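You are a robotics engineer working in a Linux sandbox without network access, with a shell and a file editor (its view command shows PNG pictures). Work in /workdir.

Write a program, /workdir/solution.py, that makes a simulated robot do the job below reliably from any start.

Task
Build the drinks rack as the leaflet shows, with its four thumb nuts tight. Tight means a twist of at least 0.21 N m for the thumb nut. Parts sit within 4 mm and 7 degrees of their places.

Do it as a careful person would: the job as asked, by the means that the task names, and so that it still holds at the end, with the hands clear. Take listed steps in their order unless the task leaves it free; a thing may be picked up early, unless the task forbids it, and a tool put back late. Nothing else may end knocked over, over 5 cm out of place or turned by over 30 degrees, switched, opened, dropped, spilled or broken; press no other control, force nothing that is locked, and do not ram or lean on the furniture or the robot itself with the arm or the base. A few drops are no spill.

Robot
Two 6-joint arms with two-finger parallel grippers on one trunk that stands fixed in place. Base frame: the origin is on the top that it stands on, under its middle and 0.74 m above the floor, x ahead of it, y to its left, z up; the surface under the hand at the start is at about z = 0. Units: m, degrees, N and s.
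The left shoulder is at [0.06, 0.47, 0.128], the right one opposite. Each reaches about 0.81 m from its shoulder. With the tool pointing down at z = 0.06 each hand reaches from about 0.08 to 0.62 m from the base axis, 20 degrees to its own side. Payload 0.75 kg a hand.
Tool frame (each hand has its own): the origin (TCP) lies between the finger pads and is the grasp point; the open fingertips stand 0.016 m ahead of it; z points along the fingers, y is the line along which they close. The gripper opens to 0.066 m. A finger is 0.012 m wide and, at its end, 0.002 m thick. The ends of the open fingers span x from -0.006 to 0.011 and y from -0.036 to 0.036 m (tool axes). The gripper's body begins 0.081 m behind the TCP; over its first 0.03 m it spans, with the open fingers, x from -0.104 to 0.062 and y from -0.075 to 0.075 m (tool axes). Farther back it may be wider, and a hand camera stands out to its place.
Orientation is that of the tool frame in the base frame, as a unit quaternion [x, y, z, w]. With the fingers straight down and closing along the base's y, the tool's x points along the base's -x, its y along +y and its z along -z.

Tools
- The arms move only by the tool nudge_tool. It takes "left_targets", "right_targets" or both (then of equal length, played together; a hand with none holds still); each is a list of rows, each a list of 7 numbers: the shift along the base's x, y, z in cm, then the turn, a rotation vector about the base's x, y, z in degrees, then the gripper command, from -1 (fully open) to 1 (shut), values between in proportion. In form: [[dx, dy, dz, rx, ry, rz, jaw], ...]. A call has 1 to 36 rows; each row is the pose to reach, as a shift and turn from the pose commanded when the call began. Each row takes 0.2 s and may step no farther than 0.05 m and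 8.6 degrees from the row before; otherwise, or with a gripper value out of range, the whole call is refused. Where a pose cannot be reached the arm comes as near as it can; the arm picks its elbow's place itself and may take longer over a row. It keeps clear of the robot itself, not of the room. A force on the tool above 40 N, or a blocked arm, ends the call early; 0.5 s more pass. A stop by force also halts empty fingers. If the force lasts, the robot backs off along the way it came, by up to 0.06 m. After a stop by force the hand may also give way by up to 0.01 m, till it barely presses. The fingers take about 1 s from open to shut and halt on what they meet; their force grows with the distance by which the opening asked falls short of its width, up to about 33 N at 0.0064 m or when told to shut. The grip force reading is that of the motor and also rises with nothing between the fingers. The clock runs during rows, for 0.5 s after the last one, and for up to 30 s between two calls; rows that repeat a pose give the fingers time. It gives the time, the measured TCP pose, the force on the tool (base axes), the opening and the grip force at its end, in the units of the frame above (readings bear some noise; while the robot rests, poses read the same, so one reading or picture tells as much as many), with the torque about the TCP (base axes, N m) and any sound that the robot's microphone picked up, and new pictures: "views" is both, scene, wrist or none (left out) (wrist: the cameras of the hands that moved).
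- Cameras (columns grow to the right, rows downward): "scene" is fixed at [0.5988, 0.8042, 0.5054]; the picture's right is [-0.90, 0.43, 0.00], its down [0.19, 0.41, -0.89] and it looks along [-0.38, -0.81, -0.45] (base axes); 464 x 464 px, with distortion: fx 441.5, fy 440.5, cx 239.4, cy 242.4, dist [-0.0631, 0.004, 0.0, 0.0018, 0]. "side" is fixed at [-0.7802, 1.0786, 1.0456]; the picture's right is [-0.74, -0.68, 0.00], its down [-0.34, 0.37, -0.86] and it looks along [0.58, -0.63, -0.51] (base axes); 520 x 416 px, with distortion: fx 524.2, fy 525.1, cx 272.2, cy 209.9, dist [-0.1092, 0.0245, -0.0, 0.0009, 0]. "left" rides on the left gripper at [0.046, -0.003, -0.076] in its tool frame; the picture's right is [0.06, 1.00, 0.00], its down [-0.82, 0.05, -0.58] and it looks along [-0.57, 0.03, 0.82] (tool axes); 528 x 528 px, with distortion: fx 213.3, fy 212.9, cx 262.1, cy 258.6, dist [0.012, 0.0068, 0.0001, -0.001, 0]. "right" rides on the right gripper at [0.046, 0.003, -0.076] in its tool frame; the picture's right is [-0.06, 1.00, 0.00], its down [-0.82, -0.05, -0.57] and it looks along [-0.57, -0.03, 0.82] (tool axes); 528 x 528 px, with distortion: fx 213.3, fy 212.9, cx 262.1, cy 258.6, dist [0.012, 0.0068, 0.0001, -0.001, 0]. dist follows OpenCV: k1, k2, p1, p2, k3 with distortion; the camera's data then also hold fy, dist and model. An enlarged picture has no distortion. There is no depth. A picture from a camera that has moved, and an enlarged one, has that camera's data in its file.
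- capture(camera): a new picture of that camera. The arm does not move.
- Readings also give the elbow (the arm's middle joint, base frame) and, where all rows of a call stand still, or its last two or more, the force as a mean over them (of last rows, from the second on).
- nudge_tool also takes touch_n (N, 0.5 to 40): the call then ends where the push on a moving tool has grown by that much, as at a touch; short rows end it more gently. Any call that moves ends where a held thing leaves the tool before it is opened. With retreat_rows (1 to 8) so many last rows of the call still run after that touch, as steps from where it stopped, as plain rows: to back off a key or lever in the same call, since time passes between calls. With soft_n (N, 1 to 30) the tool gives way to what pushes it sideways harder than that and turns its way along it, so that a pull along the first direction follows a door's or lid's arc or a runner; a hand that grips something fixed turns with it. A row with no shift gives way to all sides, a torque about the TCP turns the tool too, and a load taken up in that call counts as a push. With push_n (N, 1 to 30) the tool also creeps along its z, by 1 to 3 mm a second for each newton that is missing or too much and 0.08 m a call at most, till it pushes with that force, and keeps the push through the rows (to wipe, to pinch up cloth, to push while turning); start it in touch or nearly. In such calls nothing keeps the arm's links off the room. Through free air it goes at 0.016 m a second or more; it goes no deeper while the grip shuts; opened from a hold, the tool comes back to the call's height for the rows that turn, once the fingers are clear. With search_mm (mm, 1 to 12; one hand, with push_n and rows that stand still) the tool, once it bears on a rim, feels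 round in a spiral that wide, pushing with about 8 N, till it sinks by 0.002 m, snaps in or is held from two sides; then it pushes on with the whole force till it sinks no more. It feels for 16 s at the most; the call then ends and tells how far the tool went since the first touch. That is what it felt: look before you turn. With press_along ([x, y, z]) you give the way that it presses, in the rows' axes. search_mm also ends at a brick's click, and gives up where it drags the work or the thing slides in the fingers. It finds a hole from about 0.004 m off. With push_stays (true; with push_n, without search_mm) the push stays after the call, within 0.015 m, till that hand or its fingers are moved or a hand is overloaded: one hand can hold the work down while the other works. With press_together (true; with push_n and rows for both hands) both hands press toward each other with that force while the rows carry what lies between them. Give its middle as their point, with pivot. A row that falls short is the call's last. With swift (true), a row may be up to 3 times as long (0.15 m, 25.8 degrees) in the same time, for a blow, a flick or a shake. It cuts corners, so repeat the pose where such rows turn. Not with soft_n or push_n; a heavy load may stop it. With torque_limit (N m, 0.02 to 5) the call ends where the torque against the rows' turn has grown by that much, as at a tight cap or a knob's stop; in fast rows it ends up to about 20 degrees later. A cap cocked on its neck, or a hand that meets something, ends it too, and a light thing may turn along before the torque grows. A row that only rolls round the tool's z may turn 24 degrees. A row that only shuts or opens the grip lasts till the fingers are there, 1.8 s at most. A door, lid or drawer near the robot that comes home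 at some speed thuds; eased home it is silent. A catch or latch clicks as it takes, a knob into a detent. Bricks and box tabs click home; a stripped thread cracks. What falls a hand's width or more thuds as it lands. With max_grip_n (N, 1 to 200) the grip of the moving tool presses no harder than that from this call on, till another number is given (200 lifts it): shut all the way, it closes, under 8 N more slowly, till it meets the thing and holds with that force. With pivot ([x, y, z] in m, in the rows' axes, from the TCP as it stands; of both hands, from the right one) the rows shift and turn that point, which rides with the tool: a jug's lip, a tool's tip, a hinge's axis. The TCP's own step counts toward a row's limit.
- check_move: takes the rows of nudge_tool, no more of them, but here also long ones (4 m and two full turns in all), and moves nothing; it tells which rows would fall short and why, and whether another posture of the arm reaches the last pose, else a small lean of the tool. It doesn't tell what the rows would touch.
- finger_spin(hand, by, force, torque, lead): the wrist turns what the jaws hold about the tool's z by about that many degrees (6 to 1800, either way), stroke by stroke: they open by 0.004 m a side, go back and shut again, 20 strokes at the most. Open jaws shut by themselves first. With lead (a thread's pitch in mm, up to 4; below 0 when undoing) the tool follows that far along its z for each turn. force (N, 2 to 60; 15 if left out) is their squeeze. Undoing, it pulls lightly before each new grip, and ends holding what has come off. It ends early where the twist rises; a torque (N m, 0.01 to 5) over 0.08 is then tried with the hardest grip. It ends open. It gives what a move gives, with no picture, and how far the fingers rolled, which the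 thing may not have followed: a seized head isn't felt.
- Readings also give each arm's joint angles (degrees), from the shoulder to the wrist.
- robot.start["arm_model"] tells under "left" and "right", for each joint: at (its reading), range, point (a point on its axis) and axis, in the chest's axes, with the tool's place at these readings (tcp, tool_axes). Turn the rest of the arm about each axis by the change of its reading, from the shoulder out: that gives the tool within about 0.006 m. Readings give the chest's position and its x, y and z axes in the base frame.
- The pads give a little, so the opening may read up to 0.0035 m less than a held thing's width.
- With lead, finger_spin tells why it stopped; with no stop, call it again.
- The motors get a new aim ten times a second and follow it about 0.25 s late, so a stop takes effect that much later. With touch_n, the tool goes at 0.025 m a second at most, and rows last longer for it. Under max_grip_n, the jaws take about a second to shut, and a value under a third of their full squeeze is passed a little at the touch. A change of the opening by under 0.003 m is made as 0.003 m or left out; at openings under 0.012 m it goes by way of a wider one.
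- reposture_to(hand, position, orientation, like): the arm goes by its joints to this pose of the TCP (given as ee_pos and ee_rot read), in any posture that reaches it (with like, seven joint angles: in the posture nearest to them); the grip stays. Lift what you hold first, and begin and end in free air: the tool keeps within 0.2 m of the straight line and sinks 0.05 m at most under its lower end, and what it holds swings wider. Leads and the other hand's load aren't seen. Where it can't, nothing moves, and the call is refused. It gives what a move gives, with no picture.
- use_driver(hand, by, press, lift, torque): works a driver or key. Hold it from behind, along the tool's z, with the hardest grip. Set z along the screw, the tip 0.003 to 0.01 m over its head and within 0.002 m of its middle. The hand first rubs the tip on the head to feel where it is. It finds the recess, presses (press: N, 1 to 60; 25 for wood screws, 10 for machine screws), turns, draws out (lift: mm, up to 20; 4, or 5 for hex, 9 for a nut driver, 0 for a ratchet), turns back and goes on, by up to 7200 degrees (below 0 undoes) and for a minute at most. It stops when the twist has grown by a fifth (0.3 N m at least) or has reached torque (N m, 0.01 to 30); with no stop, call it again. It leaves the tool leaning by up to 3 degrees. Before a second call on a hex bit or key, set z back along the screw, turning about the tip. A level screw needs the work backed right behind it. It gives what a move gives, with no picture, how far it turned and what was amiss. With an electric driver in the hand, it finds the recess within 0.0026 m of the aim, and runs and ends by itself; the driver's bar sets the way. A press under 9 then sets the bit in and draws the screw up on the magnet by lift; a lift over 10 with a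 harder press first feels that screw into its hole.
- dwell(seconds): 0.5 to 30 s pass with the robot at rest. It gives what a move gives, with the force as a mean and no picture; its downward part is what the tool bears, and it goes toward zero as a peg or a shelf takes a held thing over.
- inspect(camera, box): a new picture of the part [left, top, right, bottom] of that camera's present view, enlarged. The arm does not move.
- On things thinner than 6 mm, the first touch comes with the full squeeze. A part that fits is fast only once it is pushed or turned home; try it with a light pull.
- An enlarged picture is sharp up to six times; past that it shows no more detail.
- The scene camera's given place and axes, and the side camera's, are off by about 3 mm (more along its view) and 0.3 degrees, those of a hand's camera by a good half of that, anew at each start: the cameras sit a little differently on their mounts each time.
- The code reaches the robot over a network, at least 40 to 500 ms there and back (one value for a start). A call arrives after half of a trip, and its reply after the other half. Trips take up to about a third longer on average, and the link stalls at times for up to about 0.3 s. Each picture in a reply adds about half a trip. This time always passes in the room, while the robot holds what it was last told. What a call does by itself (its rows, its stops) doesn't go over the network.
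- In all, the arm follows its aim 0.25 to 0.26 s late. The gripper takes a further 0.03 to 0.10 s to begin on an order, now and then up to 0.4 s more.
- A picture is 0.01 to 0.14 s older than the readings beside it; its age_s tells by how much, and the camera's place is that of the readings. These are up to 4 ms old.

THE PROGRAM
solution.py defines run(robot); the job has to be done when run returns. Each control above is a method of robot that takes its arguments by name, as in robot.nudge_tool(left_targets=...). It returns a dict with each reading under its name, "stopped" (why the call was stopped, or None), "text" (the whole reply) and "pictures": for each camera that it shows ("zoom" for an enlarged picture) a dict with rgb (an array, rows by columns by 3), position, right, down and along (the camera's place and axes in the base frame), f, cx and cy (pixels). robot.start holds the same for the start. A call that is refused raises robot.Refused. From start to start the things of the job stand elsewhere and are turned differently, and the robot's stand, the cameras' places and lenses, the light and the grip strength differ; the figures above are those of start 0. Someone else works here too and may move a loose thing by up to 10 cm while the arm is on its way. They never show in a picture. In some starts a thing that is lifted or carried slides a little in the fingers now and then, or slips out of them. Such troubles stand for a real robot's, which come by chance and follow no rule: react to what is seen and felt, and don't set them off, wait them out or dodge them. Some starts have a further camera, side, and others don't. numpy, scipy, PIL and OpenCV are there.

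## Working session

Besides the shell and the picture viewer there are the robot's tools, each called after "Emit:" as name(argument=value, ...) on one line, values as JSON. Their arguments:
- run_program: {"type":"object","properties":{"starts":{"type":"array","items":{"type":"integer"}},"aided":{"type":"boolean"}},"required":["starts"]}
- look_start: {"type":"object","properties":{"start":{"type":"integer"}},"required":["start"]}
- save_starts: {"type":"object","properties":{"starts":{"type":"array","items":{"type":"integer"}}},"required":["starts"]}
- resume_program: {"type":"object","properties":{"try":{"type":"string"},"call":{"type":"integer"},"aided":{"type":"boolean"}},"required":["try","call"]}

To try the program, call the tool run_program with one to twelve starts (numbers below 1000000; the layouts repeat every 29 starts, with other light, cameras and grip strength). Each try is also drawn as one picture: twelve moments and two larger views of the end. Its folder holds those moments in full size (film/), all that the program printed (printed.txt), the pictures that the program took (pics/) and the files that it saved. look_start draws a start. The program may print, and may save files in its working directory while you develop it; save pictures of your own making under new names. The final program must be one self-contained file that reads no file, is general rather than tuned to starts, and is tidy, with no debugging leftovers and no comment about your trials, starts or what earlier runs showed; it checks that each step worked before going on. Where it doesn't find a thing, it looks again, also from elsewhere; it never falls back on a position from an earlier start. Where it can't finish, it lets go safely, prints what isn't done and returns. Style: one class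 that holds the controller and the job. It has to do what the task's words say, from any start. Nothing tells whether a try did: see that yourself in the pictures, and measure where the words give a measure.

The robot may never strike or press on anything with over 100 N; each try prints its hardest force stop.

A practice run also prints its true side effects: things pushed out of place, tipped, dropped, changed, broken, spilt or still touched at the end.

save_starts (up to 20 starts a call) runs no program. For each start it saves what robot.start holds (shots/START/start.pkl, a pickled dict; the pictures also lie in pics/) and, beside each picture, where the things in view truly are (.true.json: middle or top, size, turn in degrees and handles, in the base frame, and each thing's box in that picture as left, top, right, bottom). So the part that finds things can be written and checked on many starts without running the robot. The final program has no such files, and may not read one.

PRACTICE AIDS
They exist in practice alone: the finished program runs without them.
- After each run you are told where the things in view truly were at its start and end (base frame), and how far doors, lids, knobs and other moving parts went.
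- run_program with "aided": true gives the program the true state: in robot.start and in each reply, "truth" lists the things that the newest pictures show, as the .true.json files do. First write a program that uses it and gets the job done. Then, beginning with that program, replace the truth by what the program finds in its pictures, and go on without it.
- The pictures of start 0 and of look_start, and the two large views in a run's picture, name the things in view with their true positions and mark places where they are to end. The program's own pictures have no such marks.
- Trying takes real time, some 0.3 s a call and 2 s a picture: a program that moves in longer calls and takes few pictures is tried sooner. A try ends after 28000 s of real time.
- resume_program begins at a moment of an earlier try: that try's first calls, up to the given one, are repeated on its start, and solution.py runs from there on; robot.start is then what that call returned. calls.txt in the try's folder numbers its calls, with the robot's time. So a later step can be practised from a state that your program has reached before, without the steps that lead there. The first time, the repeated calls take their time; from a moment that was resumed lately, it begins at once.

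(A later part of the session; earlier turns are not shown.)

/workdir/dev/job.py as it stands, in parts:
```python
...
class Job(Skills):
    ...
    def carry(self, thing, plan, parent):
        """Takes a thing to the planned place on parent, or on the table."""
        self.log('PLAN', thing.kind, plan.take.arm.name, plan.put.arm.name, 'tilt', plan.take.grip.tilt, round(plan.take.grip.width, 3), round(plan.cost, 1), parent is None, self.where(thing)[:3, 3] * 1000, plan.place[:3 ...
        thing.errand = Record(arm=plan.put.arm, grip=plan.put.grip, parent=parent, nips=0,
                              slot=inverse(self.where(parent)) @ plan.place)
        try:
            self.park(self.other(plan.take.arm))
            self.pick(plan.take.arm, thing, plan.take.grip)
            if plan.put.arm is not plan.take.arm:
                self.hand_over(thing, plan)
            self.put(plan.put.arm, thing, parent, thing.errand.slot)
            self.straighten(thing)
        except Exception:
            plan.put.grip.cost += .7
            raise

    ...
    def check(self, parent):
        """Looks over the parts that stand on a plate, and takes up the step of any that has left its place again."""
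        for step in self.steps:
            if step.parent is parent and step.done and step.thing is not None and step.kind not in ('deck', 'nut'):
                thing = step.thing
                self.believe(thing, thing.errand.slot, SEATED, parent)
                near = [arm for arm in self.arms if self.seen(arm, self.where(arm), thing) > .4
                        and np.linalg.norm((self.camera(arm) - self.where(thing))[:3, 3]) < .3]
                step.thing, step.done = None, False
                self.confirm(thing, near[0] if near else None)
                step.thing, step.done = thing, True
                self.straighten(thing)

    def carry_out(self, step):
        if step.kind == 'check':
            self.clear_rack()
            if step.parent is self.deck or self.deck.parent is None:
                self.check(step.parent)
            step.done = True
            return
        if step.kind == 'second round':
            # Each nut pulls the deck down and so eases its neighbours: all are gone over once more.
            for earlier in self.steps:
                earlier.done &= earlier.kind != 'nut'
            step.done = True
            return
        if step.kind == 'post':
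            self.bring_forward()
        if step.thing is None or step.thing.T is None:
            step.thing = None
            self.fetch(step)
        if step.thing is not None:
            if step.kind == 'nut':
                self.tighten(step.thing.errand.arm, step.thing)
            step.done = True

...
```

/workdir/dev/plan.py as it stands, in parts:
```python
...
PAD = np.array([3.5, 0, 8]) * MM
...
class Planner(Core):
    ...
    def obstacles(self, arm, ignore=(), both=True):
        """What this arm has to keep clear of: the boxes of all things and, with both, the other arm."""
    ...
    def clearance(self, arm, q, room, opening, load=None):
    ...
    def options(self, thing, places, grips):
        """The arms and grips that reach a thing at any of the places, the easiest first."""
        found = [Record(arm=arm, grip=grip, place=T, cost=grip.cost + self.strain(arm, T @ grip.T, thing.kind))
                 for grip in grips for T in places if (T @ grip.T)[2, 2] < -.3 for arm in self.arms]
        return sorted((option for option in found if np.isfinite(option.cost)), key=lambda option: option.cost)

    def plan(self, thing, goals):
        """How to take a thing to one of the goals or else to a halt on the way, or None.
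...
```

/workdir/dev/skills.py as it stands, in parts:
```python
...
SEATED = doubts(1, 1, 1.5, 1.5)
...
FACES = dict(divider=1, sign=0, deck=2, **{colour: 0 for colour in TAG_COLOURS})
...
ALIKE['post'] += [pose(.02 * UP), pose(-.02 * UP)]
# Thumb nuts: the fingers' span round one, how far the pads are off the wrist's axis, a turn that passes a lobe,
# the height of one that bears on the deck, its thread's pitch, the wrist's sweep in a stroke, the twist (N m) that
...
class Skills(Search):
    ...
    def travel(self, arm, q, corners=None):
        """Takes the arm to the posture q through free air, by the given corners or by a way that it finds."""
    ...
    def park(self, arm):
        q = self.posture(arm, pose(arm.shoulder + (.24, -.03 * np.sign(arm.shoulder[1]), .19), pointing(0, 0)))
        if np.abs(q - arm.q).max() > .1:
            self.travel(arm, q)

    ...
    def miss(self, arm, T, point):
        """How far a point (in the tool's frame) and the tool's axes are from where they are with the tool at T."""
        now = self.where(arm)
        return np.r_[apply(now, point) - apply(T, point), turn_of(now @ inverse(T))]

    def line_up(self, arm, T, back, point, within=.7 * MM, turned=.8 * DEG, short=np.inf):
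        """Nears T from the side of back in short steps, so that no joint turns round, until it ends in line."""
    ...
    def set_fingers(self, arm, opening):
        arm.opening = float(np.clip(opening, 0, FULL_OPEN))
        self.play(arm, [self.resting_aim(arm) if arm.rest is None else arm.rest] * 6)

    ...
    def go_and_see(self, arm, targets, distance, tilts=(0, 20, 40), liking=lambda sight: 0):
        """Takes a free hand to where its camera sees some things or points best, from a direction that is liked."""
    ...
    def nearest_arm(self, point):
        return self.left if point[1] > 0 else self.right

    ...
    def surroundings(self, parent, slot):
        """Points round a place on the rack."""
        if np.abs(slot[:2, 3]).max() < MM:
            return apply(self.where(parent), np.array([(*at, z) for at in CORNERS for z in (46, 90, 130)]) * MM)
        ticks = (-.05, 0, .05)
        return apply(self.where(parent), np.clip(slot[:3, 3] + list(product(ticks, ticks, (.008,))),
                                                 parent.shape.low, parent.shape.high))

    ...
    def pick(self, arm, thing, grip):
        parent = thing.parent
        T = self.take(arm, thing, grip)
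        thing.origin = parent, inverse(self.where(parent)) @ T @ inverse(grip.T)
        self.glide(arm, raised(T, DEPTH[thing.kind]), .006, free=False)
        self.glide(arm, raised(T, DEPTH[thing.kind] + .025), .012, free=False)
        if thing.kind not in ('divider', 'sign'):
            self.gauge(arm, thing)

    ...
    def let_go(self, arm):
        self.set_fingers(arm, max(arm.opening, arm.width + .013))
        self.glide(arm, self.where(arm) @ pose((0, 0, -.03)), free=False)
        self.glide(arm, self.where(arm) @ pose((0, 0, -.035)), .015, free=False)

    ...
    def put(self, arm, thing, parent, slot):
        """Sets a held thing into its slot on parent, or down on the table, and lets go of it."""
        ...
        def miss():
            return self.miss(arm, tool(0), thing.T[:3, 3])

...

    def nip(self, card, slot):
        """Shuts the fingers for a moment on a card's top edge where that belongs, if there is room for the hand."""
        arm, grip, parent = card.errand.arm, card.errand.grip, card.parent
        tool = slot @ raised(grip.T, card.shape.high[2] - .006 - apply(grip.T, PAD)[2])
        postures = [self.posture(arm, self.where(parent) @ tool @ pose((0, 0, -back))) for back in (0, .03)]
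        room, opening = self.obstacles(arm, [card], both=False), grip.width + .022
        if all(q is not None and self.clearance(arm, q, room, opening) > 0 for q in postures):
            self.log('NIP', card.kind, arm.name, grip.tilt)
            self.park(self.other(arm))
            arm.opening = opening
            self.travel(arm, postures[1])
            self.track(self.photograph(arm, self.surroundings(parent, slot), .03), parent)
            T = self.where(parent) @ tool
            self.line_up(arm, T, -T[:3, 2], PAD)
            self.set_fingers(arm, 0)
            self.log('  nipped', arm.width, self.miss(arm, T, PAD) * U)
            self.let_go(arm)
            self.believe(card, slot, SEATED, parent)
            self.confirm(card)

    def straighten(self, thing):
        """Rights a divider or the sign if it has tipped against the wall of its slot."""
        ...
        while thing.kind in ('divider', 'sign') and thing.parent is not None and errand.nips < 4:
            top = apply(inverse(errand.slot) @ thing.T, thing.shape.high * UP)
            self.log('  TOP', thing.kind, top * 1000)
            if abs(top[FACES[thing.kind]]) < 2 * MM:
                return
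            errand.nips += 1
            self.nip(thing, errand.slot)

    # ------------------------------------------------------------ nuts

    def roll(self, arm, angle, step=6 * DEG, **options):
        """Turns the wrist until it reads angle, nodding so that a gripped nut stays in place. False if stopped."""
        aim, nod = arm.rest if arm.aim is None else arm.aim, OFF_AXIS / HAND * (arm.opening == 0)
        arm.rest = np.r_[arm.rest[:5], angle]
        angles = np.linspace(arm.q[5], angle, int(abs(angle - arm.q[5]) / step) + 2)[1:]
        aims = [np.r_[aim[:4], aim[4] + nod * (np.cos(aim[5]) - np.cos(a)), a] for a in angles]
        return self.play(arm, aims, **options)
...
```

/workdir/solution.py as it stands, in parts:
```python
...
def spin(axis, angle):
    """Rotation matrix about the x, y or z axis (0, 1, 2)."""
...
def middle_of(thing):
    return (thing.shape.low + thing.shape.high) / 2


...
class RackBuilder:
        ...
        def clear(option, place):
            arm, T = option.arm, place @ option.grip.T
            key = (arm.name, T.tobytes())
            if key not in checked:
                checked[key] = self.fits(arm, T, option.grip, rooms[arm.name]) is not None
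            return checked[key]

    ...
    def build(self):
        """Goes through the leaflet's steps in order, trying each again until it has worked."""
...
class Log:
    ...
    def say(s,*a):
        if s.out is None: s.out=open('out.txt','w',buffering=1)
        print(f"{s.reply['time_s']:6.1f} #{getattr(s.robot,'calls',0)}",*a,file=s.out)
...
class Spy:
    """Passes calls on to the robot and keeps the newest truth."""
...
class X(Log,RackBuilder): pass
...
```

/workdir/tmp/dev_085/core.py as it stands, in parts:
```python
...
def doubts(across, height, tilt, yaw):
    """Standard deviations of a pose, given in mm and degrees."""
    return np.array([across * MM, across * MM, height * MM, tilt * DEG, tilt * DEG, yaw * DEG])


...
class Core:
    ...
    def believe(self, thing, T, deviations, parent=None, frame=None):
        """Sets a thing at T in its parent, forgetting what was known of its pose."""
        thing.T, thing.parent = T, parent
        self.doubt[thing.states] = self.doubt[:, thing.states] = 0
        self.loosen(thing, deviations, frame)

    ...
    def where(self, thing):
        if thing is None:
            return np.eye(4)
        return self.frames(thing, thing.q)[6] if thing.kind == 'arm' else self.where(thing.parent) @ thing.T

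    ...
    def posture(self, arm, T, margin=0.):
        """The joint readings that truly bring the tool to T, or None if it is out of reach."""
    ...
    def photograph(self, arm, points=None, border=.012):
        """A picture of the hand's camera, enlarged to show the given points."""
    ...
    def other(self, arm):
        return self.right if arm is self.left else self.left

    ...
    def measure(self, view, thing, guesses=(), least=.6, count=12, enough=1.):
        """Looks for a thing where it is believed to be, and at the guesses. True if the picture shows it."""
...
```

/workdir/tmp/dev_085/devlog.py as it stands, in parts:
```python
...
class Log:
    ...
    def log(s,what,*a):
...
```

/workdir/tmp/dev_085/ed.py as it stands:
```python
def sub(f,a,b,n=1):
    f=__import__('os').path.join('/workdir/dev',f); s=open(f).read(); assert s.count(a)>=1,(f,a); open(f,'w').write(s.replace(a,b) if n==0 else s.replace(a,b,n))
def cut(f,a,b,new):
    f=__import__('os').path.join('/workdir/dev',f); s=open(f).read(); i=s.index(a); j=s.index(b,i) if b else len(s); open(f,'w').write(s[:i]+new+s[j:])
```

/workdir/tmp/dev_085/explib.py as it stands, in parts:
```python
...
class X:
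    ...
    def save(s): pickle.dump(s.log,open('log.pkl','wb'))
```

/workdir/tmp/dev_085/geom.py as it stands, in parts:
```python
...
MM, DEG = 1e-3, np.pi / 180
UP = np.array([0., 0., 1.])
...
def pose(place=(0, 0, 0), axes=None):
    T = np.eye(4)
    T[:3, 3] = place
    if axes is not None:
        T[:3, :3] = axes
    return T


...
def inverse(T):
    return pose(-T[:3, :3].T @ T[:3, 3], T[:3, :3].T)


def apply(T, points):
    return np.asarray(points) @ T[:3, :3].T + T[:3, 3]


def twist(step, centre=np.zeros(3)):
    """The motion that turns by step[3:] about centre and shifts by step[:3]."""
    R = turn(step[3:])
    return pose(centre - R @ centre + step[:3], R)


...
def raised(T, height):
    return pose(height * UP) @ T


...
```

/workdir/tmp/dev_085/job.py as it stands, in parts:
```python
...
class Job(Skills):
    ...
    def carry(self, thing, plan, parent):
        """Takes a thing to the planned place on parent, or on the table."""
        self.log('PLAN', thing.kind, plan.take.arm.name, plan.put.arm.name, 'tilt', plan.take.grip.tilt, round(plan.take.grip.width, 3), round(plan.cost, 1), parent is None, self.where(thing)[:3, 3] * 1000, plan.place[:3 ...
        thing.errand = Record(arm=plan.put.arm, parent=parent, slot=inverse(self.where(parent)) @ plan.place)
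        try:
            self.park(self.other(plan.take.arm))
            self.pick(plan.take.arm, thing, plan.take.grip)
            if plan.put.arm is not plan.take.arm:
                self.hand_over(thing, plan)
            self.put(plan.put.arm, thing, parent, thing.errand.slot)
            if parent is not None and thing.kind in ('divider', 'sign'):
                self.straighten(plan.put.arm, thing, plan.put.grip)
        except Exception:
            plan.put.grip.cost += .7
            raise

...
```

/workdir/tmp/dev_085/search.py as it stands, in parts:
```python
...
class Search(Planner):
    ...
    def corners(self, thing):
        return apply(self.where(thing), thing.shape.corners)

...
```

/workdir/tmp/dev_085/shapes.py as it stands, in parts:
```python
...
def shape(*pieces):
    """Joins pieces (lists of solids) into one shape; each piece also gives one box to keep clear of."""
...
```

```bash
cd /workdir && cp -r dev tmp/dev_088 && cd dev && python3 - <<'E'
import re
from ed import sub
t=open('skills.py').read()
a=t.index('    def nip(self, card, slot):'); b=t.index('    # ------------------------------------------------------------ nuts')
new='''    def leaning(self, plate):
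        """Looks at a plate from its front, and gives the cards on it that have tipped against their slots' walls."""
        cards = [thing for thing in self.things if thing.parent is plate and thing.kind in CARDS]
        nearest, ahead = self.nearest_arm(self.where(plate)[:3, 3]), self.where(self.base)[:3, 0]
        for eye in (nearest, self.other(nearest)):
            self.park(self.other(eye))
            if cards and self.go_and_see(eye, cards, .18, (12, 25, 38, 50), lambda sight: 1.5 * sight @ ahead):
                break
        else:
            return []
        # The plate is measured without the cards, whose lean would pull it along.
        for card in cards:
            self.believe(card, self.where(card), SEATED)
        self.measure(self.photograph(eye, self.corners(plate)), plate, least=.45, count=60)
        for card in cards:
            self.believe(card, card.errand.slot, doubts(.5, .3, 1.2, .4), plate)
        return [card for card in cards if abs(self.lean(eye, card)) > 2 * MM]

    def lean(self, eye, card):
        """Measures how far a card's top edge is to the side of its slot."""
        slot, face = card.errand.slot, np.eye(3)[FACES[card.kind]]
        tipped = [slot @ twist(np.r_[0, 0, 0, side * TIPPED * np.cross(UP, face)], .005 * UP) for side in (1, -1)]
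        self.measure(self.photograph(eye, self.corners(card), .02), card, tipped)
        self.log('check', card)
        self.log('  TOP', card.kind, apply(inverse(slot) @ card.T, card.shape.high * UP) @ face * 1000)
        return apply(inverse(slot) @ card.T, card.shape.high * UP) @ face

    def nip(self, card, slot):
        """Rights a card: shuts the fingers for a moment where its top edge belongs, if there is room for a hand."""
        plate, level = card.parent, card.shape.high[2] - .006
        grips = [Record(T=raised(grip.T, level - apply(grip.T, PAD)[2]), cost=grip.cost)
                 for grip in self.grips[card.kind]]
        for option in self.options(card, [self.where(plate) @ slot], grips):
            arm, room = option.arm, self.obstacles(option.arm, [card], both=False)
            postures = [self.posture(arm, option.place @ option.grip.T @ pose((0, 0, -back))) for back in (0, .03, .05)]
            if all(q is not None and self.clearance(arm, q, room, CARD_SPAN) > 2 * MM for q in postures):
                self.log('NIP', card.kind, arm.name, round(option.cost, 1), option.grip.T[:3, 2], option.grip.T[:3, 3] * 1000)
                self.park(self.other(arm))
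                arm.opening = CARD_SPAN
                self.travel(arm, postures[1])
                self.measure(self.photograph(arm, self.surroundings(plate, slot), .03), plate, least=.5, count=60)
                T = self.where(plate) @ slot @ option.grip.T
                self.line_up(arm, T, -T[:3, 2], PAD)
                self.set_fingers(arm, 0)
                self.log('  nipped', arm.width, self.miss(arm, T, PAD) * U)
                self.let_go(arm)
                return

'''
open('skills.py','w').write(t[:a]+new+t[b:])
sub('skills.py',"# Thumb nuts: the fingers' span","""# The thin parts that can tip in their slots, how far they do, and the fingers' span round one that has.
CARDS, TIPPED, CARD_SPAN = ('divider', 'sign'), 6.5 * DEG, .027
# Thumb nuts: the fingers' span""")
sub('skills.py',"if thing.kind not in ('divider', 'sign'):","if thing.kind not in CARDS:")
sub('job.py',"""Record(arm=plan.put.arm, grip=plan.put.grip, parent=parent, nips=0,
                              slot=inverse(self.where(parent)) @ plan.place)""","Record(arm=plan.put.arm, parent=parent, slot=inverse(self.where(parent)) @ plan.place)")
sub('job.py',"""thing.errand.slot)
            self.straighten(thing)
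""","""thing.errand.slot)
""")
sub('job.py',"""thing, True
                self.straighten(thing)
""","""thing, True
""")
sub('job.py',"""                self.check(step.parent)
""","""                tipped = self.leaning(step.parent)
                if tipped and step.tries < 7:
                    for card in tipped:
                        self.nip(card, card.errand.slot)
                    return
                self.check(step.parent)
                for card in tipped:
                    print(f'A {card.kind} on the {step.parent.kind} still leans in its slot.')
""")
E
cd .. && diff <(cat tmp/dev_085/job.py) dev/job.py; cat dev/devlog.py; grep -n "def corners" -A4 dev/search.py; sed -n 60,109p dev/shapes.py
```

```text
51,52d50
<             if parent is not None and thing.kind in ('divider', 'sign'):
<                 self.straighten(plan.put.arm, thing, plan.put.grip)
57,69d54
<     def straighten(self, arm, card, grip):
<         """Sets a card in anew, twice at the most, if it has tipped against the wall of its slot."""
<         parent, slot = card.errand.parent, card.errand.slot
<         for _ in range(2):
<             top = apply(inverse(slot) @ card.T, card.shape.high * UP)
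<             self.log('  TOP', card.kind, top * 1000)
<             if abs(top[FACES[card.kind]]) < 2 * MM:
<                 return
<             self.log('STRAIGHTEN', card.kind)
<             self.park(self.other(arm))
<             self.pick(arm, card, grip)
<             self.put(arm, card, parent, slot)
< 
150a136,140
>                 tipped = self.leaning(step.parent)
>                 if tipped and step.tries < 7:
>                     for card in tipped:
>                         self.nip(card, card.errand.slot)
>                     return
151a142,143
>                 for card in tipped:
>                     print(f'A {card.kind} on the {step.parent.kind} still leans in its slot.')
"""Development logging mix-in."""
from job import *
import pickle,time,os
from PIL import Image
np.set_printoptions(precision=2,suppress=True,linewidth=200)
U=np.array([1000]*3+[1/DEG]*3)
def draw(view,*edges):
    im=(255*(view.rgb/255.)**.7).astype(np.uint8).copy()
    for e in edges:
        for k,u in enumerate(getattr(e,'at',e.pixels)):
            ok=hasattr(e,'found') and e.found[k]
            cv2.circle(im,tuple(np.round(u*16).astype(int).tolist()),14,(0,255,0) if ok else (255,0,0),-1,cv2.LINE_AA,4)
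    return im
class Log:
    out=None; npic=0; save_fits=True
    def say(s,*a):
        if s.out is None: s.out=open('out.txt','w',buffering=1)
        print(f"{s.reply['time_s']:6.1f} #{getattr(s.robot,'calls',0)}",*a,file=s.out)
    def log(s,what,*a):
        if what=='picture': a[0].rgb=a[1]['rgb']
        elif what=='measure':
            view,thing,fit=a
            if not hasattr(view,'n'): s.npic+=1; view.n=s.npic; view.edges=[]
            view.edges.append(fit.edge)
            if fit.count>=12:
                s.say(f'  pic{view.n}',view.arm.name,thing.kind,f'score {fit.score:.2f} n {fit.count} surprise {fit.surprise:.1f}',fit.step*U,'' if fit.good else 'REJECT')
            if s.save_fits: Image.fromarray(draw(view,*view.edges)).save(f'fit{view.n:03d}.jpg',quality=88)
        elif what=='reply':
            arm,r=a
            extra=[l for l in r['text'].split('\n') if l and not l.startswith(('time_s','left_','right_','chest','left joints','right joints','stopped in','head pan')) and 'joints allow' not in l]
            if r['stopped'] or extra: s.say('  REPLY',arm.name,r['stopped'],extra)
            th=s.held(arm) if hasattr(s,'held') else None
            if th is not None and getattr(s,'spying',0):
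                tr=[t for t in s.robot.r.inspect(camera=arm.name,box=[100,20,428,348]).get('truth',[]) if th.kind in t['name']]; s.robot.calls+=1
                T=s.where(arm); c=apply(s.where(th),(th.shape.low+th.shape.high)/2)
                if tr:
                    t=min(tr,key=lambda t:np.linalg.norm(np.array(t['centre'])-c)); s.say('     true in hand',apply(inverse(T),t['centre'])*1000,'tilt',t['tilt'],'w',arm.width,'z',round(t['centre'][2]*1000))
        elif what=='check':
            th=a[0]; T=s.where(th); c=apply(T,(th.shape.low+th.shape.high)/2)
            tr=[t for t in getattr(s.robot,'truth',[]) if th.kind in t['name']]
            if tr:
                t=min(tr,key=lambda t:np.linalg.norm(np.array(t['centre'])-c))
                s.say('  TRUTH',th.kind,'est-true',(c-t['centre'])*1000,'yaw',round((np.degrees(np.arctan2(T[1,0],T[0,0]))-t['yaw']+45)%90-45,1),'tilt',round(np.degrees(np.arccos(min(1,T[2,2]))),1),t.get('tilt'))
        elif what=='step': s.save()
        elif what.startswith('TROUBLE') and not isinstance(a[0],RuntimeError): s.say(what,'ODD',repr(a[0]),''.join(__import__('traceback').format_exception(a[0])))
        elif what=='trail':
            arm,q,d=a
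            if getattr(s,'verbose',0): s.say('  trail',arm.name,untwist(links(arm.q)[6]@inverse(links(q)[6]),links(q)[6][:3,3])*U,d,arm.trail[:,1]/DEG)
        else: s.say(what,*a)

class Spy:
    """Passes calls on to the robot and keeps the newest truth."""
    def __init__(s,robot): s.r=robot; s.start=robot.start; s.Refused=robot.Refused; s.truth=robot.start.get('truth',[]); s.calls=0
    def __getattr__(s,name):
        f=getattr(s.r,name)
        def call(**k):
            r=f(**k); s.calls+=1
            if name=='inspect' and 'truth' in r: s.truth=r['truth']
            return r
        return call
def _save(s):
    n=s.robot.calls+getattr(s,'offset',0); s.say('SAVED',n)
    pickle.dump({k:v for k,v in vars(s).items() if k not in('robot','out','grips','troubles')}|{'reply':{k:v for k,v in s.reply.items() if k!='pictures'}},open(f'state{n}.pkl','wb'))
def _load(s,path):
    vars(s).update(pickle.load(open(path,'rb'))); vars(s).setdefault('caution',0); vars(s).setdefault('deck_home',None); s.offset=int(path.split('state')[-1][:-4])
    if len(s.steps)==20:
        s.steps.insert(9,Record(kind='check',parent=s.base,slot=np.eye(4),thing=None,done=s.steps[9].done)); s.steps.append(Record(kind='check',parent=s.deck,slot=np.eye(4),thing=None,done=False))
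    if len(s.steps)==22: s.steps.insert(15,Record(kind='second round',parent=s.deck,slot=np.eye(4),thing=None,done=s.steps[15].done))
    for st in s.steps: vars(st).setdefault('tries',0)
    for a in s.arms: vars(a).setdefault('casts',[])
    for t in s.everything:
        t.shape=SHAPES[t.kind]; vars(t).setdefault('errand',None); vars(t).setdefault('fallen',False)
        if t.last is not None and t.last.ndim==1: t.last=pose(t.last)
Log.save=_save; Log.restore=_load
def resumed(cls,robot,path):
    s=cls.__new__(cls); s.robot=Spy(robot); s.restore(path); s.troubles=(RuntimeError,robot.Refused); s.grips={k:grips_for(k) for k in DEPTH}
    return s
def _peek(s,point,name,half=22):
    p=s.robot.start['pictures'].get('scene') or s.robot.capture(camera='scene')['pictures']['scene']
    u=apply(inverse(s.camera_pose(p)),point); u=u[:2]/u[2]; u=u*(1-.063*(u@u))*p['f']+[p['cx'],p['cy']]
    x,y=np.clip(u,half,463-half).astype(int).tolist()
    Image.fromarray(s.robot.inspect(camera='scene',box=[x-half,y-half,x+half,y+half])['pictures']['zoom']['rgb']).save(name+'.png')
Log.peek=_peek
295:    def corners(self, thing):
296-        return apply(self.where(thing), thing.shape.corners)
297-
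298-    def find_part(self, arm, thing, T):
299-        """Takes an enlarged look at what may be the thing at T, and keeps the pose that matches best."""
                  low=bounds[:, 0].min(0), high=bounds[:, 1].max(0))


FLOOR = 18
TAG_COLOURS = ('green', 'blue', 'purple', 'red', 'orange', 'yellow')
TAG_SLOTS = [(-63, y) for y in (86, 0, -86)]
DIVIDER_SLOTS = [(2, y) for y in (43, -43)]
CORNERS = [(56, 145), (-56, 145), (56, -145), (-56, -145)]
SIGN_SLOT = (64, 0)
TRAY_DIVIDERS = [(-110, y) for y in (78, 26, -26, -78)]
TRAY_POSTS = [(90, y) for y in (87, 29, -29, -87)]
BAYS = ([socket(*at, 19, 43, FLOOR, 8) for at in TAG_SLOTS] + [socket(*at, 87, 12, FLOOR, 12) for at in DIVIDER_SLOTS])
POST_MARKS = [block(0, 0, *size, z, z + 10, 'nut')[0] for z in range(25, 126, 20) for size in ((20.2, 6), (6, 20.2))]
SHAPES = dict(
    clutter=shape(block(400, 0, 500, 1100, 0, 190, 'unknown')),
    heap=shape(block(0, 0, 200, 400, -400, 65, 'unknown')),
    table=shape(block(300, 0, 900, 1400, -20, 0, 'table')),
    room=shape(block(300, -680, 1600, 100, 0, 900, 'unknown'), block(750, 0, 100, 1600, 0, 900, 'unknown'),
               block(400, 900, 700, 560, 0, 150, 'unknown')),
    base=shape(block(0, 0, 150, 324, 4, FLOOR, 'plate'), *BAYS,
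               *[socket(*at, 26.8, 26.8, FLOOR, 28, 1, 3) for at in CORNERS]),
    deck=shape(block(0, 0, 150, 324, FLOOR - 3, FLOOR, 'plate'), *BAYS, socket(*SIGN_SLOT, 12, 157, FLOOR, 12),
               *[block(x, 0, 3, 324, 0, FLOOR - 3, 'plate') for x in (-73.5, 73.5)],
               *[disc(*at, 7.6, FLOOR - 3.05, FLOOR + .05, 'hole') for at in CORNERS]),
    tray=shape(block(-25, 0, 290, 230, 0, 8, 'wood'), socket(0, 0, 13, 159, 8, 10),
               *[socket(*at, 89, 13, 8, 10) for at in TRAY_DIVIDERS],
               *[socket(*at, 28.8, 28.8, 8, 22, 1, 3) for at in TRAY_POSTS]),
    leaflet=shape(block(2, 0, 4, 428, 0, 306, 'card')),
    easel=shape(block(70, 0, 140, 428, 0, 306, 'unknown')),
    pedestal=shape(*spokes((200, 0, 9), (132, 9, 78), (108, 78, 165))),
    housing=shape(block(-135, 0, 140, 130, 0, 58, 'unknown')),
    foot=shape(*spokes((104, 0, 46), (84, 46, 62), (66, 62, 100))),
    mast=shape(disc(0, 0, 40, 0, 800, 'unknown', 8)),
    hand=shape(block(0, 0, 56, 152, -114, -80, 'unknown'), block(-65, 0, 100, 56, -140, -88, 'unknown'),
               block(46, 0, 40, 48, -108, -66, 'unknown'), disc(0, 0, 84, -245, -114, 'unknown', 8)),
    grasp=shape(block(3, 0, 18, 76, 0, 16, 'unknown')),
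    divider=shape(block(0, 0, 80, 5, 0, 50, 'divider', 1)),
    leeway=shape(block(0, 0, 88, 15, 0, 54, 'unknown')),
    post=shape(block(0, 0, 20, 20, 0, 150, 'post', 1) + POST_MARKS, disc(0, 0, 5.8, 150, 166, 'stud', 8)),
    sign=shape(block(0, 0, 5, 150, 0, 60, 'sign', .5) + block(-2.5, 0, .1, 149, 54, 59.5, 'stripe')),
    nut=shape(disc(0, 0, 28.3, 4, 16, 'nut', 20) + disc(0, 0, 18, 0, 4, 'nut') + disc(0, 0, 6.7, -.05, 16.05, 'hole')),
    **{colour: shape(block(0, 0, 11.6, 35.6, 0, 30, colour, 1)) for colour in TAG_COLOURS})
KNUCKLE = [(x, y, 1) for x in (11.6, -5.8) for y in (1.3, 8.1)]
FINGER = [(KNUCKLE + [(x, y, z) for x, z in ((9, 16), (-2, 15.5)) for y in (0, 2.3)], 'finger'),
          (KNUCKLE + [(21, 5, -40), (21.5, 24, -42), (-21, 6.5, -61), (-21, 28, -61), (22, 5, -61), (22, 28, -61)],
           'unknown'),
          ([(x, y, z) for x, z in ((20, -42), (25, -44), (28, -50), (28, -60), (18, -82), (-22, -82), (-21, -61))
            for y in (4.5, 29)], 'unknown')]
FINGERS = {side: shape(*[[solid(np.array(corners) * [1, side, 1], colour)] for corners, colour in FINGER])
           for side in (-1, 1)}
```

```bash
cd /workdir/dev && python3 - <<'E'
from ed import sub
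sub('skills.py',"""                self.let_go(arm)
                return

    # ------------------------------------------------------------ nuts""","""                self.believe(card, slot, SEATED, plate)
                self.let_go(arm)
                return

    # ------------------------------------------------------------ nuts""")
E
cd .. && cat > tmp/tail_nip.py <<'E'
def run(robot):
    s=X(Spy(robot)); s.save_fits=False; rng=np.random.default_rng(int(abs(robot.start['left_ee_pos'][0])*1e5))
    def true(th):
        c=apply(s.where(th),middle_of(th)); tr=[t for t in s.robot.truth if th.kind in t['name']]
        return min(tr,key=lambda t:np.linalg.norm(np.array(t['centre'])-c))['tilt'] if tr else None
    lean,out,leaning,line=s.lean,s.carry_out,s.leaning,[]
    def lean2(eye,c):
        v=lean(eye,c); line.append('%.1f/%s'%(v*1000,true(c))); return v
    def leaning2(p):
        r=leaning(p); line.append('|'); return r
    s.lean=lean2; s.leaning=leaning2; rounds={}
    def carry_out(step):
        out(step)
        if step.kind=='check' and step.done:
            k=rounds[step.parent.kind]=rounds.get(step.parent.kind,0)+1
            print(step.parent.kind,*line); line.clear()
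            if k<3:
                for c in [t for t in s.things if t.parent is step.parent and t.kind in CARDS]:
                    if rng.random()<.7:
                        side=rng.choice([1,-1]); s.say('TIPPING',c.kind,side)
                        try: s.nip(c,c.errand.slot@pose(axes=spin(1-FACES[c.kind],side*5.6*DEG)))
                        except RuntimeError as e: print('tip',e)
                for c in [t for t in s.things if t.parent is step.parent and t.kind in CARDS]: s.believe(c,c.errand.slot,SEATED,step.parent)
                s.say('CHECKING'); step.done=False; step.tries=0
    s.carry_out=carry_out
    try: s.build()
    except Exception: s.say(traceback.format_exc()); print(traceback.format_exc()); s.save()
E
python3 dev/build.py debug tmp/tail_nip.py && python3 -c "import ast;ast.parse(open('solution.py').read())"
```

```text
(no output)
```

Emit:
run_program(starts=[274,275,279,276], aided=true)

```text
start 274: the program crashed; ended at 113 s after 81 calls; force stops 0; side effects: none; picture: runs/089_start274/film.png
truly, at the start (base frame, m): upper deck middle [0.365, 0.28, 0.015], turned 0.0 degrees; rack post middle [0.495, -0.253, 0.091], turned -90.0 degrees; bay divider middle [0.295, -0.262, 0.033], turned -90.0 degrees; rack post middle [0.495, -0.311, 0.091], turned -90.0 degrees; bay divider middle [0.295, -0.314, 0.033], turned -90.0 degrees; rack post middle [0.495, -0.369, 0.091], turned -90.0 degrees; bay divider middle [0.295, -0.366, 0.033], turned -90.0 degrees; rack post middle [0.495, -0.427, 0.091], turned -90.0 degrees; bay divider middle [0.295, -0.418, 0.033], turned -90.0 degrees; red bay tag middle [0.146, 0.105, 0.015], turned 108.0 degrees; orange bay tag middle [0.154, 0.004, 0.015], turned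 1.0 degrees; yellow bay tag middle [0.191, -0.319, 0.015], turned 177.0 degrees; green bay tag middle [0.24, 0.055, 0.015], turned 12.0 degrees; blue bay tag middle [0.492, -0.176, 0.015], turned -45.0 degrees; purple bay tag middle [0.189, -0.111, 0.015], turned 37.0 degrees; drinks sign middle [0.405, -0.34, 0.038], turned -90.0 degrees
truly, at the end (base frame, m): upper deck middle [0.365, 0.28, 0.015], turned 0.0 degrees; rack post middle [0.495, -0.253, 0.091], turned -90.0 degrees; bay divider middle [0.295, -0.262, 0.033], turned -90.0 degrees; rack post middle [0.495, -0.311, 0.091], turned -90.0 degrees; bay divider middle [0.295, -0.314, 0.033], turned -90.0 degrees; rack post middle [0.495, -0.369, 0.091], turned -90.0 degrees; bay divider middle [0.295, -0.366, 0.033], turned -90.0 degrees; rack post middle [0.495, -0.427, 0.091], turned -90.0 degrees; bay divider middle [0.295, -0.418, 0.033], turned -90.0 degrees; red bay tag middle [0.146, 0.105, 0.015], turned 108.0 degrees; orange bay tag middle [0.154, 0.004, 0.015], turned 1.0 degrees; yellow bay tag middle [0.191, -0.319, 0.015], turned 177.0 degrees; green bay tag middle [0.297, 0.071, 0.033], turned -90.0 degrees; blue bay tag middle [0.492, -0.176, 0.015], turned -45.0 degrees; purple bay tag middle [0.189, -0.111, 0.015], turned 37.0 degrees; drinks sign middle [0.405, -0.34, 0.038], turned -90.0 degrees
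, line 2643, in run
    try: s.build()
         ~~~~~~~^^
  File "solution.py", line 2524, in build
    self.log('step')
    ~~~~~~~~^^^^^^^^
  File "solution.py", line 2575, in log
    elif what=='step': s.save()
                       ~~~~~~^^
  File "solution.py", line 2594, in _save
    pickle.dump({k:v for k,v in vars(s).items() if k not in('robot','out','grips','troubles')}|{'reply':{k:v for k,v in s.reply.items() if k!='pictures'}},open(f'state{n}.pkl','wb'))
    ~~~~~~~~~~~^^^^^^^^^^^^^^^^^^^^^^^^^^^^^^^^^^^^^^^^^^^^^^^^^^^^^^^^^^^^^^^^^^^^^^^^^^^^^^^^^^^^^^^^^^^^^^^^^^^^^^^^^^^^^^^^^^^^^^^^^^^^^^^^^^^^^^^^^^^^^^^^^^^^^^^^^^^^^^^^^^^^^^^
AttributeError: Can't get local object 'run.<locals>.lean2'

Traceback (most recent call last):
  File "solution.py", line 2643, in run
    try: s.build()
         ~~~~~~~^^
  File "solution.py", line 2524, in build
    self.log('step')
    ~~~~~~~~^^^^^^^^
  File "solution.py", line 2575, in log
    elif what=='step': s.save()
                       ~~~~~~^^
  File "solution.py", line 2594, in _save
    pickle.dump({k:v for k,v in vars(s).items() if k not in('robot','out','grips','troubles')}|{'reply':{k:v for k,v in s.reply.items() if k!='pictures'}},open(f'state{n}.pkl','wb'))
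    ~~~~~~~~~~~^^^^^^^^^^^^^^^^^^^^^^^^^^^^^^^^^^^^^^^^^^^^^^^^^^^^^^^^^^^^^^^^^^^^^^^^^^^^^^^^^^^^^^^^^^^^^^^^^^^^^^^^^^^^^^^^^^^^^^^^^^^^^^^^^^^^^^^^^^^^^^^^^^^^^^^^^^^^^^^^^^^^^^^
AttributeError: Can't get local object 'run.<locals>.lean2'

During handling of the above exception, another exception occurred:

Traceback (most recent call last):
  File "solution.py", line 2644, in run
    except Exception: s.say(traceback.format_exc()); print(traceback.format_exc()); s.save()
                                                                                    ~~~~~~^^
  File "solution.py", line 2594, in _save
    pickle.dump({k:v for k,v in vars(s).items() if k not in('robot','out','grips','troubles')}|{'reply':{k:v for k,v in s.reply.items() if k!='pictures'}},open(f'state{n}.pkl','wb'))
    ~~~~~~~~~~~^^^^^^^^^^^^^^^^^^^^^^^^^^^^^^^^^^^^^^^^^^^^^^^^^^^^^^^^^^^^^^^^^^^^^^^^^^^^^^^^^^^^^^^^^^^^^^^^^^^^^^^^^^^^^^^^^^^^^^^^^^^^^^^^^^^^^^^^^^^^^^^^^^^^^^^^^^^^^^^^^^^^^^^
AttributeError: Can't get local object 'run.<locals>.lean2'

start 275: the program crashed; ended at 155 s after 81 calls; force stops 0; side effects: none; picture: runs/089_start275/film.png
truly, at the start (base frame, m): upper deck middle [0.36, 0.289, 0.015], turned -1.0 degrees; rack post middle [0.495, -0.253, 0.091], turned -90.0 degrees; bay divider middle [0.295, -0.262, 0.033], turned -90.0 degrees; rack post middle [0.495, -0.311, 0.091], turned -90.0 degrees; bay divider middle [0.295, -0.314, 0.033], turned -90.0 degrees; rack post middle [0.495, -0.369, 0.091], turned -90.0 degrees; bay divider middle [0.295, -0.366, 0.033], turned -90.0 degrees; rack post middle [0.495, -0.427, 0.091], turned -90.0 degrees; bay divider middle [0.295, -0.418, 0.033], turned -90.0 degrees; red bay tag middle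 [0.502, -0.068, 0.015], turned 110.0 degrees; orange bay tag middle [0.494, -0.138, 0.015], turned -176.0 degrees; yellow bay tag middle [0.239, -0.111, 0.015], turned -100.0 degrees; green bay tag middle [0.233, 0.064, 0.015], turned -121.0 degrees; blue bay tag middle [0.161, -0.163, 0.015], turned -7.0 degrees; purple bay tag middle [0.23, -0.171, 0.015], turned 28.0 degrees; drinks sign middle [0.405, -0.34, 0.038], turned -90.0 degrees
truly, at the end (base frame, m): upper deck middle [0.36, 0.289, 0.015], turned -1.0 degrees; rack post middle [0.495, -0.253, 0.091], turned -90.0 degrees; bay divider middle [0.295, -0.262, 0.033], turned -90.0 degrees; rack post middle [0.495, -0.311, 0.091], turned -90.0 degrees; bay divider middle [0.295, -0.314, 0.033], turned -90.0 degrees; rack post middle [0.495, -0.369, 0.091], turned -90.0 degrees; bay divider middle [0.295, -0.366, 0.033], turned -90.0 degrees; rack post middle [0.495, -0.427, 0.091], turned -90.0 degrees; bay divider middle [0.295, -0.418, 0.033], turned -90.0 degrees; red bay tag middle [0.502, -0.068, 0.015], turned 110.0 degrees; orange bay tag middle [0.494, -0.138, 0.015], turned -176.0 degrees; yellow bay tag middle [0.239, -0.111, 0.015], turned -100.0 degrees; green bay tag middle [0.297, 0.072, 0.033], turned -90.0 degrees; blue bay tag middle [0.161, -0.163, 0.015], turned -7.0 degrees; purple bay tag middle [0.23, -0.171, 0.015], turned 28.0 degrees; drinks sign middle [0.405, -0.34, 0.038], turned -90.0 degrees
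, line 2643, in run
    try: s.build()
         ~~~~~~~^^
  File "solution.py", line 2524, in build
    self.log('step')
    ~~~~~~~~^^^^^^^^
  File "solution.py", line 2575, in log
    elif what=='step': s.save()
                       ~~~~~~^^
  File "solution.py", line 2594, in _save
    pickle.dump({k:v for k,v in vars(s).items() if k not in('robot','out','grips','troubles')}|{'reply':{k:v for k,v in s.reply.items() if k!='pictures'}},open(f'state{n}.pkl','wb'))
    ~~~~~~~~~~~^^^^^^^^^^^^^^^^^^^^^^^^^^^^^^^^^^^^^^^^^^^^^^^^^^^^^^^^^^^^^^^^^^^^^^^^^^^^^^^^^^^^^^^^^^^^^^^^^^^^^^^^^^^^^^^^^^^^^^^^^^^^^^^^^^^^^^^^^^^^^^^^^^^^^^^^^^^^^^^^^^^^^^^
AttributeError: Can't get local object 'run.<locals>.lean2'

Traceback (most recent call last):
  File "solution.py", line 2643, in run
    try: s.build()
         ~~~~~~~^^
  File "solution.py", line 2524, in build
    self.log('step')
    ~~~~~~~~^^^^^^^^
  File "solution.py", line 2575, in log
    elif what=='step': s.save()
                       ~~~~~~^^
  File "solution.py", line 2594, in _save
    pickle.dump({k:v for k,v in vars(s).items() if k not in('robot','out','grips','troubles')}|{'reply':{k:v for k,v in s.reply.items() if k!='pictures'}},open(f'state{n}.pkl','wb'))
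    ~~~~~~~~~~~^^^^^^^^^^^^^^^^^^^^^^^^^^^^^^^^^^^^^^^^^^^^^^^^^^^^^^^^^^^^^^^^^^^^^^^^^^^^^^^^^^^^^^^^^^^^^^^^^^^^^^^^^^^^^^^^^^^^^^^^^^^^^^^^^^^^^^^^^^^^^^^^^^^^^^^^^^^^^^^^^^^^^^^
AttributeError: Can't get local object 'run.<locals>.lean2'

During handling of the above exception, another exception occurred:

Traceback (most recent call last):
  File "solution.py", line 2644, in run
    except Exception: s.say(traceback.format_exc()); print(traceback.format_exc()); s.save()
                                                                                    ~~~~~~^^
  File "solution.py", line 2594, in _save
    pickle.dump({k:v for k,v in vars(s).items() if k not in('robot','out','grips','troubles')}|{'reply':{k:v for k,v in s.reply.items() if k!='pictures'}},open(f'state{n}.pkl','wb'))
    ~~~~~~~~~~~^^^^^^^^^^^^^^^^^^^^^^^^^^^^^^^^^^^^^^^^^^^^^^^^^^^^^^^^^^^^^^^^^^^^^^^^^^^^^^^^^^^^^^^^^^^^^^^^^^^^^^^^^^^^^^^^^^^^^^^^^^^^^^^^^^^^^^^^^^^^^^^^^^^^^^^^^^^^^^^^^^^^^^^
AttributeError: Can't get local object 'run.<locals>.lean2'

start 279: the program crashed; ended at 143 s after 86 calls; force stops 0; side effects: none; picture: runs/089_start279/film.png
truly, at the start (base frame, m): upper deck middle [0.353, 0.228, 0.015], turned 0.0 degrees; rack post middle [0.495, -0.303, 0.091], turned -90.0 degrees; bay divider middle [0.295, -0.312, 0.033], turned -90.0 degrees; rack post middle [0.495, -0.361, 0.091], turned -90.0 degrees; bay divider middle [0.295, -0.364, 0.033], turned -90.0 degrees; rack post middle [0.495, -0.419, 0.091], turned -90.0 degrees; bay divider middle [0.295, -0.416, 0.033], turned -90.0 degrees; rack post middle [0.495, -0.477, 0.091], turned -90.0 degrees; bay divider middle [0.295, -0.468, 0.033], turned -90.0 degrees; red bay tag middle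 [0.169, -0.16, 0.015], turned 32.0 degrees; orange bay tag middle [0.214, -0.201, 0.015], turned -105.0 degrees; yellow bay tag middle [0.477, 0.038, 0.015], turned 0.0 degrees; green bay tag middle [0.495, -0.139, 0.015], turned 148.0 degrees; blue bay tag middle [0.198, -0.462, 0.015], turned 124.0 degrees; purple bay tag middle [0.147, -0.234, 0.015], turned -58.0 degrees; drinks sign middle [0.405, -0.39, 0.038], turned -90.0 degrees
truly, at the end (base frame, m): upper deck middle [0.353, 0.228, 0.015], turned 0.0 degrees; rack post middle [0.495, -0.303, 0.091], turned -90.0 degrees; bay divider middle [0.295, -0.312, 0.033], turned -90.0 degrees; rack post middle [0.495, -0.361, 0.091], turned -90.0 degrees; bay divider middle [0.295, -0.364, 0.033], turned -90.0 degrees; rack post middle [0.495, -0.419, 0.091], turned -90.0 degrees; bay divider middle [0.295, -0.416, 0.033], turned -90.0 degrees; rack post middle [0.495, -0.477, 0.091], turned -90.0 degrees; bay divider middle [0.295, -0.468, 0.033], turned -90.0 degrees; red bay tag middle [0.169, -0.16, 0.015], turned 32.0 degrees; orange bay tag middle [0.214, -0.201, 0.015], turned -105.0 degrees; yellow bay tag middle [0.477, 0.038, 0.015], turned 0.0 degrees; green bay tag middle [0.298, 0.022, 0.033], turned -90.0 degrees; blue bay tag middle [0.198, -0.462, 0.015], turned 124.0 degrees; purple bay tag middle [0.147, -0.234, 0.015], turned -58.0 degrees; drinks sign middle [0.405, -0.39, 0.038], turned -90.0 degrees
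, line 2643, in run
    try: s.build()
         ~~~~~~~^^
  File "solution.py", line 2524, in build
    self.log('step')
    ~~~~~~~~^^^^^^^^
  File "solution.py", line 2575, in log
    elif what=='step': s.save()
                       ~~~~~~^^
  File "solution.py", line 2594, in _save
    pickle.dump({k:v for k,v in vars(s).items() if k not in('robot','out','grips','troubles')}|{'reply':{k:v for k,v in s.reply.items() if k!='pictures'}},open(f'state{n}.pkl','wb'))
    ~~~~~~~~~~~^^^^^^^^^^^^^^^^^^^^^^^^^^^^^^^^^^^^^^^^^^^^^^^^^^^^^^^^^^^^^^^^^^^^^^^^^^^^^^^^^^^^^^^^^^^^^^^^^^^^^^^^^^^^^^^^^^^^^^^^^^^^^^^^^^^^^^^^^^^^^^^^^^^^^^^^^^^^^^^^^^^^^^^
AttributeError: Can't get local object 'run.<locals>.lean2'

Traceback (most recent call last):
  File "solution.py", line 2643, in run
    try: s.build()
         ~~~~~~~^^
  File "solution.py", line 2524, in build
    self.log('step')
    ~~~~~~~~^^^^^^^^
  File "solution.py", line 2575, in log
    elif what=='step': s.save()
                       ~~~~~~^^
  File "solution.py", line 2594, in _save
    pickle.dump({k:v for k,v in vars(s).items() if k not in('robot','out','grips','troubles')}|{'reply':{k:v for k,v in s.reply.items() if k!='pictures'}},open(f'state{n}.pkl','wb'))
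    ~~~~~~~~~~~^^^^^^^^^^^^^^^^^^^^^^^^^^^^^^^^^^^^^^^^^^^^^^^^^^^^^^^^^^^^^^^^^^^^^^^^^^^^^^^^^^^^^^^^^^^^^^^^^^^^^^^^^^^^^^^^^^^^^^^^^^^^^^^^^^^^^^^^^^^^^^^^^^^^^^^^^^^^^^^^^^^^^^^
AttributeError: Can't get local object 'run.<locals>.lean2'

During handling of the above exception, another exception occurred:

Traceback (most recent call last):
  File "solution.py", line 2644, in run
    except Exception: s.say(traceback.format_exc()); print(traceback.format_exc()); s.save()
                                                                                    ~~~~~~^^
  File "solution.py", line 2594, in _save
    pickle.dump({k:v for k,v in vars(s).items() if k not in('robot','out','grips','troubles')}|{'reply':{k:v for k,v in s.reply.items() if k!='pictures'}},open(f'state{n}.pkl','wb'))
    ~~~~~~~~~~~^^^^^^^^^^^^^^^^^^^^^^^^^^^^^^^^^^^^^^^^^^^^^^^^^^^^^^^^^^^^^^^^^^^^^^^^^^^^^^^^^^^^^^^^^^^^^^^^^^^^^^^^^^^^^^^^^^^^^^^^^^^^^^^^^^^^^^^^^^^^^^^^^^^^^^^^^^^^^^^^^^^^^^^
AttributeError: Can't get local object 'run.<locals>.lean2'

start 276: the program crashed; ended at 125 s after 88 calls; force stops 0; side effects: none; picture: runs/089_start276/film.png
truly, at the start (base frame, m): upper deck middle [0.321, 0.239, 0.015], turned 0.0 degrees; rack post middle [0.445, -0.303, 0.091], turned -90.0 degrees; bay divider middle [0.245, -0.312, 0.033], turned -90.0 degrees; rack post middle [0.445, -0.361, 0.091], turned -90.0 degrees; bay divider middle [0.245, -0.364, 0.033], turned -90.0 degrees; rack post middle [0.445, -0.419, 0.091], turned -90.0 degrees; bay divider middle [0.245, -0.416, 0.033], turned -90.0 degrees; rack post middle [0.445, -0.477, 0.091], turned -90.0 degrees; bay divider middle [0.245, -0.468, 0.033], turned -90.0 degrees; red bay tag middle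 [0.108, 0.027, 0.015], turned -92.0 degrees; orange bay tag middle [0.084, -0.312, 0.015], turned 161.0 degrees; yellow bay tag middle [0.127, -0.078, 0.015], turned -87.0 degrees; green bay tag middle [0.189, -0.086, 0.015], turned -104.0 degrees; blue bay tag middle [0.195, 0.07, 0.015], turned 59.0 degrees; purple bay tag middle [0.435, -0.239, 0.015], turned -102.0 degrees; drinks sign middle [0.355, -0.39, 0.038], turned -90.0 degrees
truly, at the end (base frame, m): upper deck middle [0.321, 0.239, 0.015], turned 0.0 degrees; rack post middle [0.445, -0.303, 0.091], turned -90.0 degrees; bay divider middle [0.245, -0.312, 0.033], turned -90.0 degrees; rack post middle [0.445, -0.361, 0.091], turned -90.0 degrees; bay divider middle [0.245, -0.364, 0.033], turned -90.0 degrees; rack post middle [0.445, -0.419, 0.091], turned -90.0 degrees; bay divider middle [0.245, -0.416, 0.033], turned -90.0 degrees; rack post middle [0.445, -0.477, 0.091], turned -90.0 degrees; bay divider middle [0.245, -0.468, 0.033], turned -90.0 degrees; red bay tag middle [0.108, 0.027, 0.015], turned -92.0 degrees; orange bay tag middle [0.084, -0.312, 0.015], turned 161.0 degrees; yellow bay tag middle [0.127, -0.078, 0.015], turned -87.0 degrees; green bay tag middle [0.247, 0.021, 0.033], turned -90.0 degrees; blue bay tag middle [0.195, 0.07, 0.015], turned 59.0 degrees; purple bay tag middle [0.435, -0.239, 0.015], turned -102.0 degrees; drinks sign middle [0.355, -0.39, 0.038], turned -90.0 degrees
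, line 2643, in run
    try: s.build()
         ~~~~~~~^^
  File "solution.py", line 2524, in build
    self.log('step')
    ~~~~~~~~^^^^^^^^
  File "solution.py", line 2575, in log
    elif what=='step': s.save()
                       ~~~~~~^^
  File "solution.py", line 2594, in _save
    pickle.dump({k:v for k,v in vars(s).items() if k not in('robot','out','grips','troubles')}|{'reply':{k:v for k,v in s.reply.items() if k!='pictures'}},open(f'state{n}.pkl','wb'))
    ~~~~~~~~~~~^^^^^^^^^^^^^^^^^^^^^^^^^^^^^^^^^^^^^^^^^^^^^^^^^^^^^^^^^^^^^^^^^^^^^^^^^^^^^^^^^^^^^^^^^^^^^^^^^^^^^^^^^^^^^^^^^^^^^^^^^^^^^^^^^^^^^^^^^^^^^^^^^^^^^^^^^^^^^^^^^^^^^^^
AttributeError: Can't get local object 'run.<locals>.lean2'

Traceback (most recent call last):
  File "solution.py", line 2643, in run
    try: s.build()
         ~~~~~~~^^
  File "solution.py", line 2524, in build
    self.log('step')
    ~~~~~~~~^^^^^^^^
  File "solution.py", line 2575, in log
    elif what=='step': s.save()
                       ~~~~~~^^
  File "solution.py", line 2594, in _save
    pickle.dump({k:v for k,v in vars(s).items() if k not in('robot','out','grips','troubles')}|{'reply':{k:v for k,v in s.reply.items() if k!='pictures'}},open(f'state{n}.pkl','wb'))
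    ~~~~~~~~~~~^^^^^^^^^^^^^^^^^^^^^^^^^^^^^^^^^^^^^^^^^^^^^^^^^^^^^^^^^^^^^^^^^^^^^^^^^^^^^^^^^^^^^^^^^^^^^^^^^^^^^^^^^^^^^^^^^^^^^^^^^^^^^^^^^^^^^^^^^^^^^^^^^^^^^^^^^^^^^^^^^^^^^^^
AttributeError: Can't get local object 'run.<locals>.lean2'

During handling of the above exception, another exception occurred:

Traceback (most recent call last):
  File "solution.py", line 2644, in run
    except Exception: s.say(traceback.format_exc()); print(traceback.format_exc()); s.save()
                                                                                    ~~~~~~^^
  File "solution.py", line 2594, in _save
    pickle.dump({k:v for k,v in vars(s).items() if k not in('robot','out','grips','troubles')}|{'reply':{k:v for k,v in s.reply.items() if k!='pictures'}},open(f'state{n}.pkl','wb'))
    ~~~~~~~~~~~^^^^^^^^^^^^^^^^^^^^^^^^^^^^^^^^^^^^^^^^^^^^^^^^^^^^^^^^^^^^^^^^^^^^^^^^^^^^^^^^^^^^^^^^^^^^^^^^^^^^^^^^^^^^^^^^^^^^^^^^^^^^^^^^^^^^^^^^^^^^^^^^^^^^^^^^^^^^^^^^^^^^^^^
AttributeError: Can't get local object 'run.<locals>.lean2'
```

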